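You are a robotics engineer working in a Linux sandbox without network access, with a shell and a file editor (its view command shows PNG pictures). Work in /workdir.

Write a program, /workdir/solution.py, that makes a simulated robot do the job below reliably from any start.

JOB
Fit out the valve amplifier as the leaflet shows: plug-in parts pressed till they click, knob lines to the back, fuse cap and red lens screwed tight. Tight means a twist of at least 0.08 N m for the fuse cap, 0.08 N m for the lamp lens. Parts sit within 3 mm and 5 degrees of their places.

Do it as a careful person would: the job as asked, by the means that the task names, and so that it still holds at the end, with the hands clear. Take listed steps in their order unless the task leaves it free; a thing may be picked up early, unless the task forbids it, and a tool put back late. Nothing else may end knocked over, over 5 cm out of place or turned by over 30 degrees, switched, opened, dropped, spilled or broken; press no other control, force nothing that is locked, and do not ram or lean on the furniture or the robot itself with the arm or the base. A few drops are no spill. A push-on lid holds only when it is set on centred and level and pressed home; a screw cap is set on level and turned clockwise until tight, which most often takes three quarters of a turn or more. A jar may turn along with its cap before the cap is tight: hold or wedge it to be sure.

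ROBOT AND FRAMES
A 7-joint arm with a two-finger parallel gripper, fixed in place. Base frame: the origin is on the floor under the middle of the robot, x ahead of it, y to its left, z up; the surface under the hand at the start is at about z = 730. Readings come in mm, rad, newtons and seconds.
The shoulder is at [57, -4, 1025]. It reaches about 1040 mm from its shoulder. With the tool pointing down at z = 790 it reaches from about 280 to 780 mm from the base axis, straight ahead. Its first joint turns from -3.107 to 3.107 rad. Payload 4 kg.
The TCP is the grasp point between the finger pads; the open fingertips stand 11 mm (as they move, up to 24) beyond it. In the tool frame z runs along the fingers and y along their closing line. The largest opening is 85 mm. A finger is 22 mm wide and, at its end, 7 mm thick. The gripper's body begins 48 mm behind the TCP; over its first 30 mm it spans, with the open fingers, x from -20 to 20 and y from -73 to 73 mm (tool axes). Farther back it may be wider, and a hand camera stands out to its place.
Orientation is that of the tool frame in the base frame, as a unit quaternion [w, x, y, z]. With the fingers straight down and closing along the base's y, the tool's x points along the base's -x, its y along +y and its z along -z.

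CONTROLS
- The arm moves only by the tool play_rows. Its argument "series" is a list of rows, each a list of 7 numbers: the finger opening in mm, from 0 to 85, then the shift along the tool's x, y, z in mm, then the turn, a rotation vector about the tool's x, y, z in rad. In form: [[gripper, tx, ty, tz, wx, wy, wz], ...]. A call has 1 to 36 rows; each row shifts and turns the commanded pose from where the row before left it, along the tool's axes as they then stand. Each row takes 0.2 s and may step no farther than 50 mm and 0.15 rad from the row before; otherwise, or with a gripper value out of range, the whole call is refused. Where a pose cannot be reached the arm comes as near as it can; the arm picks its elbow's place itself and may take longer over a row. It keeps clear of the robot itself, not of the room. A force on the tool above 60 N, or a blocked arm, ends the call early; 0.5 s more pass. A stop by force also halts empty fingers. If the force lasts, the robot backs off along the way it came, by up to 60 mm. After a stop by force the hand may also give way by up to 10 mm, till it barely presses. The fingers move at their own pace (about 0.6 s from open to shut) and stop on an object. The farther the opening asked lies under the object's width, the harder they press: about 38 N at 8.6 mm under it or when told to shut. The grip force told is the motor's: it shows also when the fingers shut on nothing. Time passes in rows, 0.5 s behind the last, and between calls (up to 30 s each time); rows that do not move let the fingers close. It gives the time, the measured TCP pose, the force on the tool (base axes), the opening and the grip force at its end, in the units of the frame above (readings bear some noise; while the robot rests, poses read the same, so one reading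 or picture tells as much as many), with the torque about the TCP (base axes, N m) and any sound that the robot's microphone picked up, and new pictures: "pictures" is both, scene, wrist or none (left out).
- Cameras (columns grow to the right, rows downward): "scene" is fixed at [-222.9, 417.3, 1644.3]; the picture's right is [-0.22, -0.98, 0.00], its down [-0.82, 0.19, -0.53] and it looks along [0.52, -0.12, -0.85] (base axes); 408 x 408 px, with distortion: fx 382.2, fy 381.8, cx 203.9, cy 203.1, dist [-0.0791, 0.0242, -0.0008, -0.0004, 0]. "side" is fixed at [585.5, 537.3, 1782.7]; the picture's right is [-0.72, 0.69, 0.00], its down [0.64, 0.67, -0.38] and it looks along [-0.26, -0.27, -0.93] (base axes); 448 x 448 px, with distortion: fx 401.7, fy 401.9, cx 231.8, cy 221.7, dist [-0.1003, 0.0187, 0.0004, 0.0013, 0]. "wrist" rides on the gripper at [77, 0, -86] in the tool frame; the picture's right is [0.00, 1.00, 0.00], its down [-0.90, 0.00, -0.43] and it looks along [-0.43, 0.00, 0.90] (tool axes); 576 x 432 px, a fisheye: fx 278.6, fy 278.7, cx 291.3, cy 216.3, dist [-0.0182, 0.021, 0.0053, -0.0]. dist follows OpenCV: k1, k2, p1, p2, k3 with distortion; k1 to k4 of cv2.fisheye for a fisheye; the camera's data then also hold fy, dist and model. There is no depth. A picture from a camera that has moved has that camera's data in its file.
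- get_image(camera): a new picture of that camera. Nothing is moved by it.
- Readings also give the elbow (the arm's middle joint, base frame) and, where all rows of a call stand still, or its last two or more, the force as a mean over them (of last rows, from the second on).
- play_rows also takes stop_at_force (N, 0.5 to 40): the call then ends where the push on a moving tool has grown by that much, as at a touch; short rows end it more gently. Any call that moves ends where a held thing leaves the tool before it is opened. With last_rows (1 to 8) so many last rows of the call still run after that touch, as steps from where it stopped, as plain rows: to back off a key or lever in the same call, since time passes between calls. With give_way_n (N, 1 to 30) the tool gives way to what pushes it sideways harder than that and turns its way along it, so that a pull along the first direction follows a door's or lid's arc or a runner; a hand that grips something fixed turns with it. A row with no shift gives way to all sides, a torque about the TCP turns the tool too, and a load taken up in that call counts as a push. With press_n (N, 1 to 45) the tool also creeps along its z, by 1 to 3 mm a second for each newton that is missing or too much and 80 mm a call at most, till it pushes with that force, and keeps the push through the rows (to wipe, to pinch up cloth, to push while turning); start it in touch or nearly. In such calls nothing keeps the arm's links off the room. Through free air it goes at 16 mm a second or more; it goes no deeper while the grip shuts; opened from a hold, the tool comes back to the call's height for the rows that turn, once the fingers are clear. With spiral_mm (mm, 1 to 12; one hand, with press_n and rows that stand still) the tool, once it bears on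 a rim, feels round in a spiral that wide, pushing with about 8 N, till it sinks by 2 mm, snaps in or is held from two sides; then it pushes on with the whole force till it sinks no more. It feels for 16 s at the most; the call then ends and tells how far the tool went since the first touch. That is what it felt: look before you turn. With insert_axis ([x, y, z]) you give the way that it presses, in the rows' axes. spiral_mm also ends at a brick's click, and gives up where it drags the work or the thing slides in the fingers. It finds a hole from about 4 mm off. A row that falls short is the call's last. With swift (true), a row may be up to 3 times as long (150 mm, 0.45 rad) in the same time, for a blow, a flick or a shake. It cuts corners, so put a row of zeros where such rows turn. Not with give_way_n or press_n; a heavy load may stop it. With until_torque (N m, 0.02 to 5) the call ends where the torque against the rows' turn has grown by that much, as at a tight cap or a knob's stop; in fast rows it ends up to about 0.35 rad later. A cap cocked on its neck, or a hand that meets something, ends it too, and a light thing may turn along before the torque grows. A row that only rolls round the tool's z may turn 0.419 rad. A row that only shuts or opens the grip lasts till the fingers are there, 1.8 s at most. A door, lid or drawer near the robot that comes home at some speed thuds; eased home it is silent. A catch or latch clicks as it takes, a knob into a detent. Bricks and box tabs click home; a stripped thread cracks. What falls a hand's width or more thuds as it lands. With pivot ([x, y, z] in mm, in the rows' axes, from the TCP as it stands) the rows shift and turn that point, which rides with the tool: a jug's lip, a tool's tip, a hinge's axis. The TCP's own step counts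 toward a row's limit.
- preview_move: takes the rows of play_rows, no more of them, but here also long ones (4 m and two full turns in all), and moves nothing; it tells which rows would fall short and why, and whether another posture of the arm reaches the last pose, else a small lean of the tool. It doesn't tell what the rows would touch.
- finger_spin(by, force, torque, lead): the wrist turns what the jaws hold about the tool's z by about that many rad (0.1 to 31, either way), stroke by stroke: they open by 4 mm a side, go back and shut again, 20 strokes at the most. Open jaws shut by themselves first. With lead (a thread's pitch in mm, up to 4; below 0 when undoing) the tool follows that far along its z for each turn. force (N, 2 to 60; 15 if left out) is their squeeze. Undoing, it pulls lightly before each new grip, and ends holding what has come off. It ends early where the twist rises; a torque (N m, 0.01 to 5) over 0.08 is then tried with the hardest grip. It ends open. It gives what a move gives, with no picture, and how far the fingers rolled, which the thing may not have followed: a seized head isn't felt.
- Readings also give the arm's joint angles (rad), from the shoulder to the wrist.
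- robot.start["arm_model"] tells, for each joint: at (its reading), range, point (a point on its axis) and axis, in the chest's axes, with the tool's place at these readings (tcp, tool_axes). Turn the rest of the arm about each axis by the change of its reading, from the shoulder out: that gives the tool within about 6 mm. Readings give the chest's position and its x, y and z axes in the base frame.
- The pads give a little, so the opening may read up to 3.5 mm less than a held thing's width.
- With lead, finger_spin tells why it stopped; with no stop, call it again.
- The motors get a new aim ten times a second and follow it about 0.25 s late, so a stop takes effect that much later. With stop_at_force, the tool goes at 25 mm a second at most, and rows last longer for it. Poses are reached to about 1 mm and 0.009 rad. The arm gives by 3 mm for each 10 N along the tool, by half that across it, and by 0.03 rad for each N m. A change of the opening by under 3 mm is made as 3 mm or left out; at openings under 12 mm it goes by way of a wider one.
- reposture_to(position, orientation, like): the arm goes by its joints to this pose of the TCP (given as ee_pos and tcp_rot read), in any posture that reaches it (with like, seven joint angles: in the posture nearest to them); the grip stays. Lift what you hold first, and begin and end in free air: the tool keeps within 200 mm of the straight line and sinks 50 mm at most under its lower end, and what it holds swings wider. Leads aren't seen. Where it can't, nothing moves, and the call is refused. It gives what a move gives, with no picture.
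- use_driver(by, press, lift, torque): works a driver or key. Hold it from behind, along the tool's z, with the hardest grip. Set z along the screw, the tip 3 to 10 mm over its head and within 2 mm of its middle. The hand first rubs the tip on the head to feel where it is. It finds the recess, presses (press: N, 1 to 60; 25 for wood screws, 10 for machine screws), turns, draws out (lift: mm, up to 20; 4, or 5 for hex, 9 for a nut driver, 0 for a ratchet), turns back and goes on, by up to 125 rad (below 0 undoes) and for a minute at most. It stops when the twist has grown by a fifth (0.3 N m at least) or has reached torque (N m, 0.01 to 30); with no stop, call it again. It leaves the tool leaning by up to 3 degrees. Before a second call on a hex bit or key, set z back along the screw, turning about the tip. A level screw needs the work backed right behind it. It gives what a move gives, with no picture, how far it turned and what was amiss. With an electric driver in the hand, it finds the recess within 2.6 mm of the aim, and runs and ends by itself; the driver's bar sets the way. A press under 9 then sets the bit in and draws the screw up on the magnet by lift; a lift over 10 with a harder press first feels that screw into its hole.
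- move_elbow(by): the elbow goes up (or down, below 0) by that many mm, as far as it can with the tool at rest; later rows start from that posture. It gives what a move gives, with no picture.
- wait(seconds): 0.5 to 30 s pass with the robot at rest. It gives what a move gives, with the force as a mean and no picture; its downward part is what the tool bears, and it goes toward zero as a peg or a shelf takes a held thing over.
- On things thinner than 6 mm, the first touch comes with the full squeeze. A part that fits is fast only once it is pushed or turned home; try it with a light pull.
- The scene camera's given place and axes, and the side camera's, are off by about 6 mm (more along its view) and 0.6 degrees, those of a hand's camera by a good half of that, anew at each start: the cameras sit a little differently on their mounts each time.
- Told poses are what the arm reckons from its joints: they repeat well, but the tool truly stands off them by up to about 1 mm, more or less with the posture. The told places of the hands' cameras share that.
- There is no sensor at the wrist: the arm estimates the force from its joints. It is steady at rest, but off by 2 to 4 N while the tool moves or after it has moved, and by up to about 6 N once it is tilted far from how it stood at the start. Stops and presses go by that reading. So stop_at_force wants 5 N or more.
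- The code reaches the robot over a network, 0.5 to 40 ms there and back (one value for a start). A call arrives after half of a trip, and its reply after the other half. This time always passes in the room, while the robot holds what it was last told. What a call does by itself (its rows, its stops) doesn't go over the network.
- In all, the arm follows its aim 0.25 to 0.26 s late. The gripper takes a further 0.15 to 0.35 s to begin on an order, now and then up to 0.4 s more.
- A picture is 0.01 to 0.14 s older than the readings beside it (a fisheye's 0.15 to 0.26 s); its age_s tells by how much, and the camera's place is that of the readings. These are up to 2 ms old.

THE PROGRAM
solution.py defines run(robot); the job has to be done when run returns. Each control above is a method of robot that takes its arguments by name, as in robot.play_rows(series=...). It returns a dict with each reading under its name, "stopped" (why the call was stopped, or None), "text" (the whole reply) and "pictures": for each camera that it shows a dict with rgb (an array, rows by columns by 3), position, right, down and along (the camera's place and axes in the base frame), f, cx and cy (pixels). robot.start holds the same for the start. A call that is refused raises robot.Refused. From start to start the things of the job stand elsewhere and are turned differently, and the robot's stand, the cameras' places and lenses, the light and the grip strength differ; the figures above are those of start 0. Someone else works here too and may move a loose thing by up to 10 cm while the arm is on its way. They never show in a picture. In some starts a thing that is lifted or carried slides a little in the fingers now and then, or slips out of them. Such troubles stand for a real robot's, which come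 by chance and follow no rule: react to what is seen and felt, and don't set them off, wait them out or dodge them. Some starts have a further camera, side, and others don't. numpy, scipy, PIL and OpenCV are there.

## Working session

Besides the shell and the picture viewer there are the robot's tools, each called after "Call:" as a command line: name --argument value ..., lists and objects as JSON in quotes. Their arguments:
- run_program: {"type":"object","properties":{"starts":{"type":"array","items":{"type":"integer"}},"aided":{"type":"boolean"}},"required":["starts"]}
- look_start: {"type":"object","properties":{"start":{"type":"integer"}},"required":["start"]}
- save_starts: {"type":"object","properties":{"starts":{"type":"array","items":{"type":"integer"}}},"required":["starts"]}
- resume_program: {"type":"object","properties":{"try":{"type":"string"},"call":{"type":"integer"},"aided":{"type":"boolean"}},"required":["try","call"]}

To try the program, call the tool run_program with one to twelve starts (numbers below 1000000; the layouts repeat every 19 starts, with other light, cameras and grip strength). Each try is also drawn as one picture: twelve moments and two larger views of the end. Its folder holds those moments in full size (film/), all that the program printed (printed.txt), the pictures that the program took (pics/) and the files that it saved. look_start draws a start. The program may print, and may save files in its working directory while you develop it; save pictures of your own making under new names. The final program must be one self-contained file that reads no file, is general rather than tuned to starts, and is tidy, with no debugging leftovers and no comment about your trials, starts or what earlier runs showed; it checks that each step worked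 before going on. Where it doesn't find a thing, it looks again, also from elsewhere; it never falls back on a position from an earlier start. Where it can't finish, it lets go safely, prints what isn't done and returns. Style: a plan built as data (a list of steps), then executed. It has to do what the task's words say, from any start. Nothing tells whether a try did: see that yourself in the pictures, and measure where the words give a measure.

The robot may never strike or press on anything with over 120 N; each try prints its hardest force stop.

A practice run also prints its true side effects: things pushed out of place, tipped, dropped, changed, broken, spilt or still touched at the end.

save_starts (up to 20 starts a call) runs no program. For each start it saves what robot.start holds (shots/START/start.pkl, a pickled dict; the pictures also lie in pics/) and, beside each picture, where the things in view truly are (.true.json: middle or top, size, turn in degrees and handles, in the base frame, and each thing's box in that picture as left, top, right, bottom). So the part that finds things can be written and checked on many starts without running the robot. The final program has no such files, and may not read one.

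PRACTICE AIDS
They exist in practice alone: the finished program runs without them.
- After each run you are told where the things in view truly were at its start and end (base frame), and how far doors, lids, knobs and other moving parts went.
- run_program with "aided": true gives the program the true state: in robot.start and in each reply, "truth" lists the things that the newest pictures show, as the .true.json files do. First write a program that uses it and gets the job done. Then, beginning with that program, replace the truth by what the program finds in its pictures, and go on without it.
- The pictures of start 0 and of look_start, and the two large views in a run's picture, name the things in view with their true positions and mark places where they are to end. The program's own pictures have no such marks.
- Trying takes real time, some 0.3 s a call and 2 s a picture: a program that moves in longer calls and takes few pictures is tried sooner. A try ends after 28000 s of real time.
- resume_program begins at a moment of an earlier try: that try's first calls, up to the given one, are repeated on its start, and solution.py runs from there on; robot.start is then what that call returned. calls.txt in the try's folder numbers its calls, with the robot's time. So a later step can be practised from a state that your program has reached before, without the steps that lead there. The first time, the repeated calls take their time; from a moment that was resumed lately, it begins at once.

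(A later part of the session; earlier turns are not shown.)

```bash
cd /workdir && ls && wc -l src/* && cat dev/build.sh && cat dev/logger.py && cat dev/summ.py
```

```text
data
dev
pics
runs
shots
solution.py
src
start0
v
   143 src/00_model.py
    73 src/10_parts.py
    34 src/15_seats.py
   345 src/20_arm.py
   191 src/30_camera.py
    49 src/35_look.py
   493 src/40_find.py
   348 src/50_plan.py
   107 src/60_bench.py
   301 src/70_fit.py
  2084 total
#!/bin/bash
cd /workdir; cat src/*.py "$@" > solution.py; python -c "import ast;ast.parse(open('solution.py').read())"; python -m pyflakes solution.py 2>/dev/null | grep -v redefinition | head


# ---- development logging
import pickle, time
LOG = []; _f = open('log.txt', 'w'); _T0 = time.time(); CUR = {'seat': ''}
np.set_printoptions(precision=1, suppress=True, linewidth=200)
def say(*a): print(*a, file=_f, flush=True)
def truth_of(arm, reply, kind, near):
    T = [dict(t, k=arm.kit.inverse().apply(t['centre'])) for t in reply.get('truth') or [] if t['name'].endswith(kind.name)]
    return min(T, key=lambda t: np.linalg.norm(t['k'] - near), default=None)
class Stop(BaseException): pass
TROUBLES = []
_call = Arm.call
def call(self, name, **k):
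    if time.time() - _T0 > 4500 or len(TROUBLES) > 24: raise Stop()
    try: r = _call(self, name, **k)
    except Refusal:
        say('   REFUSED', name, self.joints.round(2).tolist(), np.round(k.get('like', 0), 2).tolist()); raise
    p = self.pose
    heard = r['text'][r['text'].find('heard'):].split('\n')[0] if 'heard' in r['text'] else ''
    extra = ' '.join('%s=%s' % (a, b) for a, b in k.items() if a in ('press_n', 'stop_at_force', 'by'))
    say('    %.0f %s n%d %s' % (r['t'], name[:4], len(k.get('series', ())), extra), p.p, 'F', np.array(r['wrist_force']), 'gap %.1f' % self.gap, r['stopped'] or '', heard)
    if name == 'finger_spin': say('      rolled', r.get('fingers rolled'))
    return r
Arm.call = call
def snap(self):
    o = self.arm.robot.get_image(camera='wrist'); pic = o['pictures']['wrist']; CUR['reply'] = o
    d = dict(pic); d['rgb'] = cv2.imencode('.png', np.asarray(pic['rgb'], np.uint8))[1]
    m = self.mount_error
    rec = dict(tag=CUR.get('tag'), seat=CUR['seat'], pic=d, kit=(self.arm.kit.p, self.arm.kit.R), mount=m and (m.p, m.R), gap=self.arm.gap, pose=(self.arm.pose.p, self.arm.pose.R), truth=o.get('truth'), held=CUR.get('held'))
    with open('pics.pkl', 'ab') as f: pickle.dump(rec, f)
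    return View(pic, self.arm.kit, self.mount_error, self.arm.gap)
Eyes.snap = snap
def traced(cls, name, before=None, after=None):
    old = getattr(cls, name)
    def new(self, *a, **k):
        t0 = time.process_time(); tag = CUR.get('tag'); CUR['tag'] = name
        if before: before(self, *a)
        try: r = old(self, *a, **k)
        except Trouble as t:
            if t not in TROUBLES: say('  TROUBLE in', name, t); TROUBLES.append(t)
            raise
        finally: CUR['tag'] = tag
        if after: after(self, r, *a)
        return r
    setattr(cls, name, new)
def show(p): return '%s %s az %.0f tilt %.1f sc %.2f%s' % (p.kind.name, p.middle, math.degrees(math.atan2(p.axis[1], p.axis[0])), math.degrees(math.acos(np.clip(p.axis[2], -1, 1))), p.score, '' if p.line is None else ' line %.1f' % math.degrees(p.line))
def b_fit(self, seat): CUR['seat'] = seat.name; say('==', seat.name, 'real %.0f cpu %.0f' % (time.time() - _T0, time.process_time()))
traced(Fitter, 'fit', b_fit)
traced(Bench, 'find_kit', None, lambda self, r: say('KIT', self.arm.kit.p, '%.2f' % math.degrees(math.atan2(self.arm.kit.R[1, 0], self.arm.kit.R[0, 0]))))
traced(Bench, 'survey', None, lambda self, r: [say('  SURVEY', show(p)) for p in self.loose])
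def a_inspect(self, r, part, *a):
    t = truth_of(self.arm, CUR['reply'], part.kind, (r or part).middle)
    say('  INSPECT', show(r) if r else 'NONE at %s' % part.middle, '| true', t and (t['k'] - (r or part).middle, t['tilt']))
traced(Bench, 'inspect', None, a_inspect)
def b_take(self, m):
    say('  MOVE', m.hold.family, 'cost %.1f' % m.cost, 'open %.0f %.0f' % (m.take.opening, m.leave.opening), 'held at', m.hold.part(m.part.kind).middle, 'to', show(m.goal), 'hand az %.0f' % math.degrees(math.atan2(*-m.leave.pose.R[1::-1, 2])))
traced(Fitter, 'take', b_take)
def a_hold(self, r):
    h = self.held; CUR['held'] = (h.kind.name, h.middle, h.axis); CUR['tag'] = 'hold'
    if AIDED[0]: self.eyes.snap()
    CUR['held'] = None
    w = h.moved(self.arm.pose); t = truth_of(self.arm, CUR['reply'], h.kind, w.middle)
    if t and AIDED[0]: say('  HOLD true-believed (tool)', self.arm.pose.R.T @ (t['k'] - w.middle), 'tilt', t['tilt'], '/ %.1f' % math.degrees(math.acos(np.clip(w.axis[2], -1, 1))))
LOOK_HOLD = True
traced(Fitter, 'check_hold', None, a_hold)
def a_set(self, r, m, seat):
    if AIDED[0]:
        t = truth_of(self.arm, self.arm.robot.get_image(camera='scene'), seat.kind, seat.part.middle)
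        say('  SEATED', seat.name, t and (t['k'] - seat.part.middle, t['tilt'], t['yaw']))
traced(Fitter, 'set_in', None, a_set)
for n in ('choose', 'set_down', 'recover'): traced(Fitter, n)
traced(Fitter, 'free', lambda self, p, *a: say('  FREE', show(p)))
traced(Fitter, 'press_top', None, lambda self, r, s: say('  PRESS_TOP', r))
traced(Bench, 'search_around', None, lambda self, r, c: [say('  AROUND', show(p)) for p in self.loose if np.abs(p.middle - c)[:2].max() < 150])
def b_place(self, p): CUR['held'] = (p.kind.name, p.middle, p.axis)
def a_place(self, r, p): CUR['held'] = None
traced(Fitter, 'check_place', b_place, a_place)
traced(Fitter, 'line_up', None, lambda self, r, leave, seat: say('  LINE_UP %.1f' % math.degrees(Rotation.from_matrix(r.pose.R @ leave.pose.R.T).as_rotvec()[2])))
traced(Fitter, 'screw', None, lambda self, r, s: say('  SCREW', r))
AIDED = [False]; _run = run
def run(robot):
    AIDED[0] = 'truth' in robot.start
    try: _run(robot)
    except Stop: print('STOPPED BY GUARD')
    print('troubles', len(TROUBLES)); say('END real %.0f cpu %.0f' % (time.time() - _T0, time.process_time()))
import sys,glob,re
for d in sorted(glob.glob('/workdir/runs/%s_start*'%sys.argv[1]),key=lambda d:int(d.split('start')[1])):
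    if sys.argv[2:] and d.split('start')[1] not in sys.argv[2:]: continue
    if not glob.glob(d+'/log.txt'): continue
    L=open(d+'/log.txt').read().split('\n'); seat='';out=[]
    for l in L:
        if l.startswith('=='): seat=l[3:l.index(' real')].replace('control ','').replace('valve ','').replace(' valve','')
        elif 'TROUBLE' in l: out.append('%s: %s'%(seat,l.split(' ',5)[5][:75]))
        elif any(k in l for k in ('FREE','PRESS_TOP False','SCREW False','NOTE')): out.append('%s: %s'%(seat,l.strip()[:60]))
        elif l.startswith('  HOLD'):
            m=re.search(r'\[(.*?)\] tilt (\S+) / (\S+)',l); v=[float(x) for x in m[1].replace(","," ").split()]
            if 3.5<max(map(abs,v))<25 or (max(map(abs,v))<25 and abs(float(m[2])-float(m[3]))>4): out.append('%s: HOLD %s t%s/%s'%(seat,v,m[2],m[3]))
        elif l.startswith('  SEATED') and 'array' in l:
            m=re.search(r'\[(.*?)\]\), (\S+), (\S+)\)',l); v=[float(x) for x in m[1].replace(","," ").split()]
            if 2.5<max(map(abs,v))<25 or (max(map(abs,v))<25 and float(m[2])>3): out.append('%s: SEATED %s t%s'%(seat,v,m[2]))
        elif 'heard' in l and l.startswith('    ') and 'TEXT' not in l and re.search('thud|pop|crack|crash|clink|break',l): out.append('%s: %s'%(seat,l[l.index('heard'):][:40]))
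        elif l.startswith('END'): out.append(l)
    print(d.split('/')[-1],'|',' | '.join(out))
```

```bash
cd /workdir && cat src/70_fit.py
```

```text
# ---------------------------------------------------------------- handling the parts

STILL = [0.0] * 7
TROUBLES_PER_PART = 12
TIGHT_TORQUE, THREAD_PITCH, LEAST_TURNS = 0.15, 1.0, 2.2


class Fitter:
    """Takes parts, moves them and sets them in."""

    def __init__(self, robot):
        self.arm = Arm(robot)
        self.eyes = Eyes(self.arm)
        self.bench = Bench(self.arm, self.eyes)
        self.move = None     # the move whose part is in the hand
        self.doubted = None  # the last part that a glance did not find in its place

    @property
    def held(self):
        """The held part, in the tool's frame."""
        return self.move.hold.part(self.move.part.kind)

    @property
    def load(self):
        return [self.held.balls()] if self.move else []

    def fit(self, seat):
        """Brings a part to its seat, by way of other places if it cannot be held well where it is."""
        self.arm.barred.clear()
        troubles, staged = [], None
        for _ in range(3 * TROUBLES_PER_PART):
            try:
                moves = self.choose(seat, staged, len(troubles))
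                self.take(moves[0])
                if len(moves) == 1:
                    return self.set_in(moves[0].leave, seat)
                staged = self.set_down(moves[0].leave)
            except Trouble as trouble:
                troubles.append(trouble)
                staged = None
                with contextlib.suppress(Trouble):
                    self.recover()
                if self.move or len(troubles) == TROUBLES_PER_PART:
                    raise
        raise Trouble('no way was found to hold the part')

    def choose(self, seat, staged, troubles):
        """Looks at the loose parts that suit the seat and plans the moves for one of them. Where the hand cannot get
        at any, it makes room first. After several troubles it looks over everything again."""
        bench, hemmed = self.bench, None
        if not any(part.kind is seat.kind for part in bench.loose) or (troubles % 5 == 4 and not staged):
            bench.survey()
        for known in [staged] if staged else sorted((p for p in bench.loose if p.kind is seat.kind), key=lambda p: -p.score):
            part = bench.inspect(known, troubles)
            if part is None:
                bench.search_around(known.middle)
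                part = bench.nearest(known.kind, known.middle, 8)
            if part is None:
                raise Trouble('the part is no longer where it was')
            moves = plan_fitting(self.arm, part, seat, bench.parts(without=part), staged is not None)
            if moves:
                return moves
            hemmed = part
        if hemmed is None:
            raise Trouble('no such part was seen')
        self.free(hemmed, max(18, 30 * (troubles - 2)))
        raise Trouble('the hand cannot get at the part')

    def free(self, part, reach):
        """Takes a neighbour within reach away from a part that is hemmed in, or else pushes or rolls the part to
        where there is more room."""
        arm, bench = self.arm, self.bench
        outline = Obstacles([part], above=math.inf)
        gaps = {other: outline.clearance(other.balls(), reach) for other in bench.loose if other is not part}
        for other in sorted((other for other in gaps if gaps[other] < reach), key=gaps.get):
            if plan_clearing(arm, other, bench.parts(without=other), part):
                other = bench.inspect(other)
                move = other and plan_clearing(arm, other, bench.parts(without=other), part)
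                if move:
                    self.take(move)
                    self.set_down(move.leave)
                return
        if abs(part.axis[2]) < 0.4:
            push = plan_push(arm, part, bench.parts(without=part))
            roll = push or plan_roll(arm, part, bench.parts(without=part))
            if roll:
                self.stroke(*roll, feel=push is None)
                bench.forget(part)
                bench.loose.append(part.moved(Pose(roll[1] * (0.9 if push else 0.4), np.eye(3))))

    def stroke(self, contact, stroke, feel):
        """Lowers the shut fingertips to the contact, or until they touch if they are to feel, and makes the stroke."""
        arm = self.arm
        self.go([contact.empty, contact.pose, contact.pose.shifted(stroke)], 0)
        short = self.approach(contact.pose.raised(5 * feel))
        if feel:
            arm.slide(contact.pose.raised(-3), 0.7, stop_at_force=5)
        if short < 3:
            arm.slide(arm.pose.shifted(stroke), 1.5 if feel else 4, stop_at_force=14)
        arm.slide(arm.pose.shifted(4 * UP if feel else -4 * unit(stroke)), 1.5)
        arm.slide(arm.pose.shifted(contact.empty.p - contact.pose.p), 10)

    def go(self, poses, opening=None):
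        """Travels to the first pose, in a posture from which the others can be reached."""
        arm, obstacles = self.arm, Obstacles(self.bench.parts())
        arm.make_room(obstacles, self.load, opening)
        posture, _ = arm.posture(poses, arm.joints)
        if posture is None:
            raise Trouble('that place is out of reach')
        arm.travel(poses[0], posture, obstacles, self.load)

    def approach(self, pose, gently=14.0):
        """Goes straight to the pose, feeling its way over the last stretch. Returns how far it fell short."""
        arm = self.arm
        way = arm.pose.p - pose.p
        if np.linalg.norm(way) > gently + 6 and arm.slide(pose.shifted(unit(way) * gently), 12, stop_at_force=12):
            return np.linalg.norm(arm.pose.p - pose.p)
        if not arm.slide(pose, 4, stop_at_force=10) and np.linalg.norm(arm.pose.p - pose.p) > 0.4:
            arm.slide(pose, stop_at_force=10)
        return np.linalg.norm(arm.pose.p - pose.p)

    def take(self, move, glance=True):
        """Grips the move's part and lifts it."""
        arm, take = self.arm, move.take
        self.go([take.empty, take.pose, take.laden], take.opening)
        if glance:
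            self.check_place(move.part)
        reached = self.approach(take.pose) < 3
        if reached:
            arm.grip(0)
        if not reached or not -4.5 < arm.gap - move.hold.width < 2:
            arm.barred.append(take.pose)
            arm.grip(max(take.opening, arm.gap + 4) if reached else take.opening)
            arm.slide(take.empty, 8)
            raise Trouble('the fingers did not get hold of the part')
        self.bench.forget(move.part)
        self.move = move
        if arm.slide(take.laden, 10):
            raise Trouble(f'lifting failed: {arm.reading["stopped"]}')
        self.check_hold()

    def check_place(self, part):
        """Makes sure, just before the hand closes in, that the part has not been moved."""
        if self.doubted and np.linalg.norm(self.doubted.middle - part.middle) < 3:
            return
        evidence = Evidence(self.eyes.snap())
        seen = evidence.rate(part.kind, part.middle[None], part.axis[None])[1][0]
        if seen > 0.5 and refine(part, [(evidence, 1.0)], 0.8, 3, (1, 1, 0, 0, 0), borne=False).score < 0.3 * part.score:
            self.doubted = part
            raise Trouble('the part seems to have been moved')

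    def check_hold(self):
        if abs(self.arm.gap - self.move.hold.width) > 4.5:
            raise Trouble('the part has slipped')

    def carry(self, leave):
        self.go([leave.laden, leave.pose, leave.empty])
        self.check_hold()

    def let_go(self, leave):
        arm = self.arm
        arm.grip(leave.opening)
        self.move = None
        arm.slide(arm.pose.shifted(leave.empty.p - leave.pose.p), 10)

    def set_down(self, leave):
        """Puts the held part down at a free place. Returns the part."""
        self.go([leave.laden, leave.pose, leave.empty])
        self.approach(leave.pose.raised(0.3))
        part = self.held.moved(self.arm.pose)
        self.bench.loose.append(part)
        self.let_go(leave)
        return part

    def set_in(self, leave, seat):
        """Sets the held part in its seat and makes it fast. One that does not get fast is taken out again."""
        arm, move = self.arm, self.move
        self.carry(leave)
        if seat.kind is KNOB:
            leave = self.line_up(leave, seat)
        clicks = arm.clicks
        self.approach(leave.pose.raised(seat.entry - seat.home + 3), 6)
        for spiral in (3, 5):
            self.press(seat.push, spiral_mm=spiral)
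            if arm.clicks > clicks or arm.pose.p[2] - leave.pose.p[2] < 5:
                break
        else:
            arm.slide(arm.pose.raised(leave.laden.p[2] - arm.pose.p[2]), 6)
            raise Trouble('the part does not go in')
        if seat.clicks and arm.clicks == clicks:
            self.press(seat.push)
        fast = self.screw(leave.pose) if seat.threaded else arm.clicks > clicks
        self.let_go(leave)
        part = self.bench.seated[seat] = seat.part
        if not fast and (seat.threaded or not self.press_top(seat)):
            del self.bench.seated[seat]
            self.bench.loose.append(part)
            self.take(replace(move, part=part, take=leave), glance=False)
            raise Trouble('the part did not get fast')

    def line_up(self, leave, seat):
        """Looks at the held knob. Returns the contact, turned so that the line will point to the back."""
        top = self.held.moved(self.arm.pose).at(KNOB.length)
        azimuth, strength = line_direction(self.eyes.snap(), top, seat.part.line, 4)
        if strength < 12:
            raise Trouble("the knob's line does not show")
        spin = self.arm.pose.R @ leave.pose.R.T
        spin = about_z(seat.part.line - azimuth + math.atan2(spin[1, 0], spin[0, 0]))
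        return leave.moved(Pose(seat.part.middle - spin @ seat.part.middle, spin))

    def press(self, force, **options):
        """Presses straight down."""
        self.arm.call('play_rows', series=[STILL] * 10, press_n=force, insert_axis=(-self.arm.pose.R[2]).tolist(), **options)

    def press_top(self, seat):
        """Presses on a part that stands in its seat with the shut fingertips. Returns whether it clicked or, if it
        is not made to, whether its top is at the right height."""
        arm, part = self.arm, self.bench.seated[seat]
        top, clicks = part.at(seat.kind.length), arm.clicks
        contact = plan_touch(arm, part, self.bench.parts(without=part), [top], np.arange(12) * math.pi / 6, -2 * UP)
        if contact is None:
            return False
        self.go([contact.empty, contact.pose], 0)
        self.approach(contact.pose.raised(5), 6)
        self.press(20 if seat.clicks else 10)
        if seat.clicks and arm.clicks == clicks and abs(arm.pose.p[2] - contact.pose.p[2]) < 5:
            self.press(35)
        level = abs(arm.pose.p[2] - contact.pose.p[2]) < 3
        arm.slide(contact.empty, 8)
        return arm.clicks > clicks if seat.clicks else level

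    def spin(self, start, by, **options):
        """One stroke of turning a cap, within the sweep that begins at the start pose. Returns how far the
        fingers went and whether the twist stopped them."""
        arm = self.arm
        arm.slide(Pose(arm.pose.p, start.R @ about_z(max(-by, 0))))
        reply = arm.call('finger_spin', by=by, force=20, lead=math.copysign(THREAD_PITCH, by), **options)
        arm.opening = arm.gap
        return abs(reply['fingers rolled']), 'twist' in (reply['stopped'] or '')

    def screw(self, start):
        """Turns a cap until it stops twice in a row. Returns whether it is tight; one that jams early is undone."""
        total, stopped = 0.0, False
        while total < 5 * 2 * math.pi:
            was_stopped, (rolled, stopped) = stopped, self.spin(start, SPIN_STROKE, torque=TIGHT_TORQUE)
            total += max(rolled, 0.1)
            if was_stopped and stopped and rolled < 0.4:
                break
        if stopped and total > LEAST_TURNS * 2 * math.pi:
            return True
        for _ in range(math.ceil(total / SPIN_STROKE) if stopped else 0):
            self.spin(start, -SPIN_STROKE)
            if self.arm.gap < self.move.hold.width + 2:
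                break
        return False

    def recover(self):
        """Frees the hand after a trouble: puts down what it holds, or looks for what it has lost."""
        arm, bench = self.arm, self.bench
        if self.move is None:
            return
        arm.call('play_rows', series=[STILL] * 4)
        arm.opening = 0.0
        part, hold = self.held.moved(arm.pose), self.move.hold
        sites = (Site(arm, place, bench.parts()) for place in free_places(arm, part, bench.parts(), 60))
        leaves = (site.with_ways(site.best_contact(hold), hold) for site in sites if site.best_contact(hold))
        for leave in itertools.chain(itertools.islice(filter(None, leaves), 4), [self.move.take]):
            if arm.gap < 3:
                self.move = None
                bench.search_around(arm.pose.p)
                return
            with contextlib.suppress(Trouble):
                self.set_down(leave)
                return
            arm.call('play_rows', series=[STILL] * 4)

    def clear_off(self):
        """Lowers anything that is still held until it bears and lets it go; then takes the hand well away."""
        arm = self.arm
        if self.move:
            arm.slide(arm.pose.raised(TABLE_TOP - arm.pose.p[2]), 4, stop_at_force=6)
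            arm.grip(arm.gap + 10)
            self.move = None
        arm.make_room(Obstacles(self.bench.parts()))
        arm.slide(arm.pose.raised(max(0, 950 - arm.pose.p[2])), stop_at_force=15)


def run(robot):
    fitter = Fitter(robot)
    plan = [('finding the kit', fitter.bench.find_kit), ('finding the parts', fitter.bench.survey),
            *((f'fitting {seat.name}', functools.partial(fitter.fit, seat)) for seat in SEATS)]
    for done, (name, step) in enumerate(plan):
        try:
            step()
        except Trouble as trouble:
            print(f'Stopped at {name}: {trouble}. Not done: {", ".join(left for left, _ in plan[done:])}.')
            break
    with contextlib.suppress(Trouble):
        fitter.clear_off()
```

```bash
cd /workdir && cat src/00_model.py src/10_parts.py src/15_seats.py
```

```text
"""Fits out the valve amplifier: finds the kit and its loose parts with the cameras, then sets each part
in its place in the leaflet's order, checking every step.

Lengths are in mm. Unless said otherwise, places are in the kit's frame: the origin is under the middle
of the chassis, x runs to its right, y to its back and z up from the floor."""
import collections
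import contextlib
import functools
import heapq
import itertools
import math
from dataclasses import dataclass, field, replace

import cv2
import numpy as np
from scipy.optimize import least_squares, minimize
from scipy.spatial import cKDTree
from scipy.spatial.transform import Rotation

UP = np.array([0.0, 0.0, 1.0])

# ---------------------------------------------------------------- the kit

TABLE_TOP, MAT_TOP, RACK_TOP, CHASSIS_TOP = 730.0, 742.0, 755.0, 793.0
BLOCKS = {  # x from, to, y from, to, z from, to
    'table': (-620, 1500, -224, 580, 690, TABLE_TOP),
    'mat': (-380, 380, -205, 333, TABLE_TOP, MAT_TOP),
    'rack': (-365, -205, -165, 94, MAT_TOP, RACK_TOP),
    'chassis': (-160, 160, -95, 95, MAT_TOP, CHASSIS_TOP),
    'left core': (-153, -87, 50, 74, CHASSIS_TOP, 849),
    'left bells': (-147, -93, 40, 84, CHASSIS_TOP, 845),
    'right core': (95, 149, 50, 74, CHASSIS_TOP, 843),
    'right bells': (101, 143, 41, 83, CHASSIS_TOP, 839),
    'leaflet foot': (-208, 208, 138, 333, MAT_TOP, 745),
}
BLOCK_LO, BLOCK_HI = (np.array(list(BLOCKS.values()), float)[:, i::2] for i in (0, 1))
LEAFLET_FOOT, LEAFLET_NORMAL, LEAFLET_HALF, LEAFLET_TOP = np.array([0, 138, 743.0]), np.array([0, -0.872, 0.489]), 208, 1007
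OTHER_THINGS = ((590, 1500, -222, 900, 730, 800), (-620, 1500, 420, 1200, 730, 900))


@dataclass(frozen=True)
class Socket:
    """A round fixture on the chassis: its middle, the height of its rim, its outer and inner radius."""
    x: float
    y: float
    rim: float
    outer: float
    inner: float = 0.0


CLAMPS = [Socket(x, 62, 805, 21, 18.3) for x in (-52, 0)]
RECTIFIER_SOCKET = Socket(56, 62, 804.6, 16.9, 10.3)
POWER_SOCKETS = [Socket(x, 2, 804.6, 16.9, 10.3) for x in (32, 88)]
SMALL_SOCKETS = [Socket(x, 2, 802, 11.9, 7.0) for x in (-128, -78, -28)]
SHAFTS = [Socket(x, -60, 808, 3) for x in (-128, -78, -28, 22, 72)]
LAMP_HOLDER = Socket(132, -68, 803.5, 7.7, 5.2)
FUSE_HOLDER = Socket(138, -12, 813, 6.7, 3.7)
WHITE_SOCKETS = SMALL_SOCKETS + POWER_SOCKETS + [RECTIFIER_SOCKET]
SOCKETS = CLAMPS + WHITE_SOCKETS + SHAFTS + [LAMP_HOLDER, FUSE_HOLDER]
RACK_HOLES = [(-230, -80, 7.2), (-285, -80, 7.2), (-340, -80, 7.2), (-245, -10, 10.7), (-330, -10, 10.7),
              (-288, 63, 10.7), (-250, -143, 5.15), (-325, -143, 3.7)]


# ---------------------------------------------------------------- geometry

def unit(v):
    v = np.asarray(v, float)
    return v / (np.linalg.norm(v, axis=-1, keepdims=True) + 1e-12)


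def turn(vector):
    """The rotation matrix of a rotation vector."""
    return Rotation.from_rotvec(vector).as_matrix()


def heading(azimuth, tilt=math.pi / 2):
    """The unit vector at this azimuth that is tilted so far from straight up."""
    return np.array([math.cos(azimuth) * math.sin(tilt), math.sin(azimuth) * math.sin(tilt), math.cos(tilt)])


def angle_between(a, b):
    return math.acos(np.clip(unit(a) @ unit(b), -1, 1))


def wrap(angle):
    return (angle + math.pi) % (2 * math.pi) - math.pi


def across(axis):
    """Two unit vectors at right angles to the axis; the first is the one that points upward most."""
    hint = UP if abs(axis[2]) < 0.999 else np.array([1.0, 0.0, 0.0])
    first = unit(hint - axis * (hint @ axis))
    return first, np.cross(axis, first)


@dataclass(frozen=True)
class Pose:
    """A frame: its origin p and its axes, the columns of R."""
    p: np.ndarray
    R: np.ndarray

    def __matmul__(self, other):
        return Pose(self.p + self.R @ other.p, self.R @ other.R)

    def inverse(self):
        return Pose(-self.R.T @ self.p, self.R.T)

    def apply(self, points):
        return np.asarray(points, float) @ self.R.T + self.p

    def shifted(self, by):
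        return Pose(self.p + by, self.R)

    def raised(self, by):
        return self.shifted(UP * by)

    def near(self, other, distance, angle):
        return np.linalg.norm(self.p - other.p) < distance and np.trace(self.R.T @ other.R) > 1 + 2 * math.cos(angle)


def floor_height(points):
    """The height of the highest fixed surface under each point."""
    xy = np.asarray(points, float)[..., None, :2]
    over = np.all((xy >= BLOCK_LO[:, :2]) & (xy <= BLOCK_HI[:, :2]), axis=-1)
    return np.where(over, BLOCK_HI[:, 2], 0.0).max(axis=-1)


def first_surface(origin, points):
    """For the rays from the origin through the points: how far along they first meet the fixed kit (1 is at the
    point), and the number of the block that they meet (that of the blocks' count for the leaflet, -1 for none)."""
    d = np.asarray(points, float) - origin
    d = np.where(np.abs(d) < 1e-9, 1e-9, d)
    reach, which = np.full(d.shape[:-1], np.inf), np.full(d.shape[:-1], -1)
    for i, (lo, hi) in enumerate(zip(BLOCK_LO, BLOCK_HI)):
        a, b = (lo - origin) / d, (hi - origin) / d
        enter, leave = np.minimum(a, b).max(axis=-1), np.maximum(a, b).min(axis=-1)
        hit = (enter <= leave) & (enter > 0) & (enter < reach)
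        reach, which = np.where(hit, enter, reach), np.where(hit, i, which)
    t = ((LEAFLET_FOOT - origin) @ LEAFLET_NORMAL) / (d @ LEAFLET_NORMAL + 1e-9)
    x, z = origin[0] + t * d[..., 0], origin[2] + t * d[..., 2]
    hit = (t > 0) & (t < reach) & (np.abs(x) < LEAFLET_HALF) & (z > MAT_TOP) & (z < LEAFLET_TOP)
    return np.where(hit, t, reach), np.where(hit, len(BLOCKS), which)


# ---------------------------------------------------------------- the parts

@dataclass(frozen=True, eq=False)
class Kind:
    """A kind of part. All are round; heights h count along the axis from the bottom end."""
    name: str
    length: float
    rest: tuple     # when it lies: the axis' angle from straight up in degrees, and the height of its middle
    drums: tuple    # (from h, to h, radius): cylinders that enclose it
    grips: tuple    # (from h, to h, radius): where the pads may hold it
    skin: tuple     # (material, h, r, h, r, ...): lines that, spun about the axis, give its look

    @property
    def stands(self):
        """Whether it stands safely on its bottom."""
        return self.drums[0][2] > self.length / 5


CAPACITOR = Kind('capacitor', 55, (90, 17.5), ((0, 55, 17.5),), ((0, 55, 17.5),), (
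    ('blue', 0, 0, 0, 17.5, 46.2, 17.5), ('stripe', 46.2, 17.5, 48, 17.5), ('blue', 48, 17.5, 55, 17.5, 55, 15.5),
    ('metal', 55, 15.5, 55, 0)))
RECTIFIER = Kind('rectifier valve', 110, (85, 20),
                 ((0, 11, 10), (11, 44, 16.7), (44, 54, 19), (54, 82, 21.5), (82, 98, 17.5), (98, 110, 12)),
                 ((11, 33, 16.5), (63, 71, 21.4)), (
    ('pins', 0, 0, 0, 9.5, 11, 9.5), ('brown', 11, 0, 11, 16.5, 33, 16.5, 33, 0), ('glass', 33, 13.5, 67, 21.3, 97, 13),
    ('stem', 33, 2.5, 47, 2.5), ('mica', 47.7, 0, 47.7, 10.5, 49.3, 10.5, 49.3, 8), ('plate', 49.3, 8, 82.5, 8),
    ('mica', 82.5, 8, 82.5, 10.5, 84, 10.5, 84, 0), ('getter', 97, 0, 97, 12.7, 110, 5.5, 110, 0)))
POWER_VALVE = Kind('power valve', 93, (92, 16), ((0, 11, 10), (11, 35, 16.5), (35, 86, 15), (86, 93, 12)),
                   ((11, 33, 16.5), (35, 83, 15)), (
    ('pins', 0, 0, 0, 9.5, 11, 9.5), ('black', 11, 0, 11, 16.3, 33, 16.3, 33, 0), ('glass', 33, 15, 83, 15),
    ('stem', 33, 2.5, 42.7, 2.5), ('mica', 42.7, 0, 42.7, 10, 44.3, 10, 44.3, 8), ('plate', 44.3, 8, 76.7, 8),
    ('mica', 76.7, 8, 76.7, 10, 78.3, 10, 78.3, 0), ('getter', 83, 0, 83, 14.3, 93, 7, 93, 0)))
SMALL_VALVE = Kind('small valve', 55, (90, 10.6), ((0, 7, 6.2), (7, 50, 10.8), (50, 57, 8)), ((7, 46, 10.7),), (
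    ('pins', 0, 0, 0, 6.5, 7, 6.5), ('glass', 7, 0, 7, 10.7, 46.5, 10.7), ('stem', 7, 2, 17.8, 2),
    ('mica', 17.8, 0, 17.8, 6.8, 19.3, 6.8, 19.3, 4.7), ('plate', 19.3, 4.7, 39.8, 4.7),
    ('mica', 39.8, 4.7, 39.8, 6.8, 41.3, 6.8, 41.3, 0), ('getter', 46.5, 0, 46.5, 9.8, 54.5, 4.7, 54.5, 0)))
SHIELD = Kind('valve shield', 64, (90, 14), ((0, 64, 14),), ((0, 64, 14),), (
    ('metal', 0, 13, 0, 14, 64, 14, 64, 7), ('hollow', 0, 12.6, 63, 12.6, 63, 0)))
LAMP = Kind('pilot lamp', 25, (95, 6), ((0, 9, 4.6), (9, 11, 6.3), (11, 25, 5.5)), ((11, 23, 5.5), (6, 14, 6.3), (1, 8, 4.5)), (
    ('brass', 0, 0, 0, 4.5, 9, 4.5, 9, 6.3, 11, 6.3, 11, 0), ('frosted', 11, 5.5, 21, 5.5, 24, 3.5, 25, 0)))
FUSE = Kind('fuse', 32, (90, 3.1), ((0, 32, 3.1),), ((0, 32, 3.1),), (
    ('metal', 0, 0, 0, 3.1, 6, 3.1), ('glass', 6, 2.9, 26, 2.9), ('metal', 26, 3.1, 32, 3.1, 32, 0)))
LENS = Kind('lamp lens', 30, (90, 11.5), ((0, 26, 11.5), (26, 30, 9)), ((0, 22, 11.5),), (
    ('red', 0, 8.5, 0, 11.5, 22, 11.5, 27, 8.5, 30, 3, 30, 0), ('dark red', 0, 8.3, 21, 8.3, 21, 0)))
FUSE_CAP = Kind('fuse cap', 22, (90, 11), ((0, 22, 11.1),), ((0, 22, 11),), (
    ('black', 0, 7.5, 0, 11, 22, 11, 22, 0), ('hollow', 0, 7.3, 19, 7.3, 19, 0)))
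KNOB = Kind('control knob', 19, (100, 11.3), ((0, 3, 13), (3, 19, 10)), ((3, 19, 10),), (
    ('black', 0, 3.5, 0, 13, 3, 13, 3, 10, 19, 10, 19, 0), ('hollow', 0, 3.3, 12, 3.3, 12, 0)))


@dataclass(frozen=True, eq=False)
class Part:
    """A part where it is thought to be: its middle, its axis from bottom to top, and how well it fits the pictures."""
    kind: Kind
    middle: np.ndarray
    axis: np.ndarray
    score: float = 0.0
    line: float = None  # the azimuth of an upright knob's line

    def at(self, h):
        return self.middle + (h - self.kind.length / 2) * self.axis

    def moved(self, pose):
        return replace(self, middle=pose.apply(self.middle), axis=pose.R @ self.axis)

    def balls(self):
        """Points all over its outside."""
        a, b = across(self.axis)
        ring = np.array([a * math.cos(t) + b * math.sin(t) for t in np.arange(12) * math.pi / 6])
        return balls([self.at(h) + r * ring for lo, hi, r in self.kind.drums
                      for h in np.linspace(lo, hi, 2 + int((hi - lo) / 8))], 0)



@dataclass(frozen=True, eq=False)
class Seat:
    """Where a part belongs: the height of its bottom when it is home and when it may first touch, and the push
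    that it needs."""
    name: str
    kind: Kind
    socket: Socket
    home: float
    entry: float
    push: float

    @property
    def threaded(self):
        return self.kind in (LENS, FUSE_CAP)

    @property
    def clicks(self):
        return not self.threaded and self.kind is not FUSE

    @property
    def part(self):
        middle = np.array([self.socket.x, self.socket.y, self.home + self.kind.length / 2])
        return Part(self.kind, middle, UP, line=math.pi / 2 if self.kind is KNOB else None)


LEAFLET = (  # in its order: kind, sockets, home, entry, push
    (CAPACITOR, CLAMPS, 793, 805, 25), (RECTIFIER, [RECTIFIER_SOCKET], 794.5, 805, 25), (POWER_VALVE, POWER_SOCKETS, 794.5, 805, 25),
    (SMALL_VALVE, SMALL_SOCKETS, 795, 802, 18), (SHIELD, SMALL_SOCKETS, 794, 852, 18), (LAMP, [LAMP_HOLDER], 794.5, 803.5, 7),
    (FUSE, [FUSE_HOLDER], 793, 813, 7), (LENS, [LAMP_HOLDER], 798, 820, 6), (FUSE_CAP, [FUSE_HOLDER], 807, 826, 6),
    (KNOB, SHAFTS, 795.5, 808, 18))
SEATS = [Seat(f'{kind.name} {i + 1}' if len(sockets) > 1 else kind.name, kind, socket, *rest)
         for kind, sockets, *rest in LEAFLET for i, socket in enumerate(sockets)]
```

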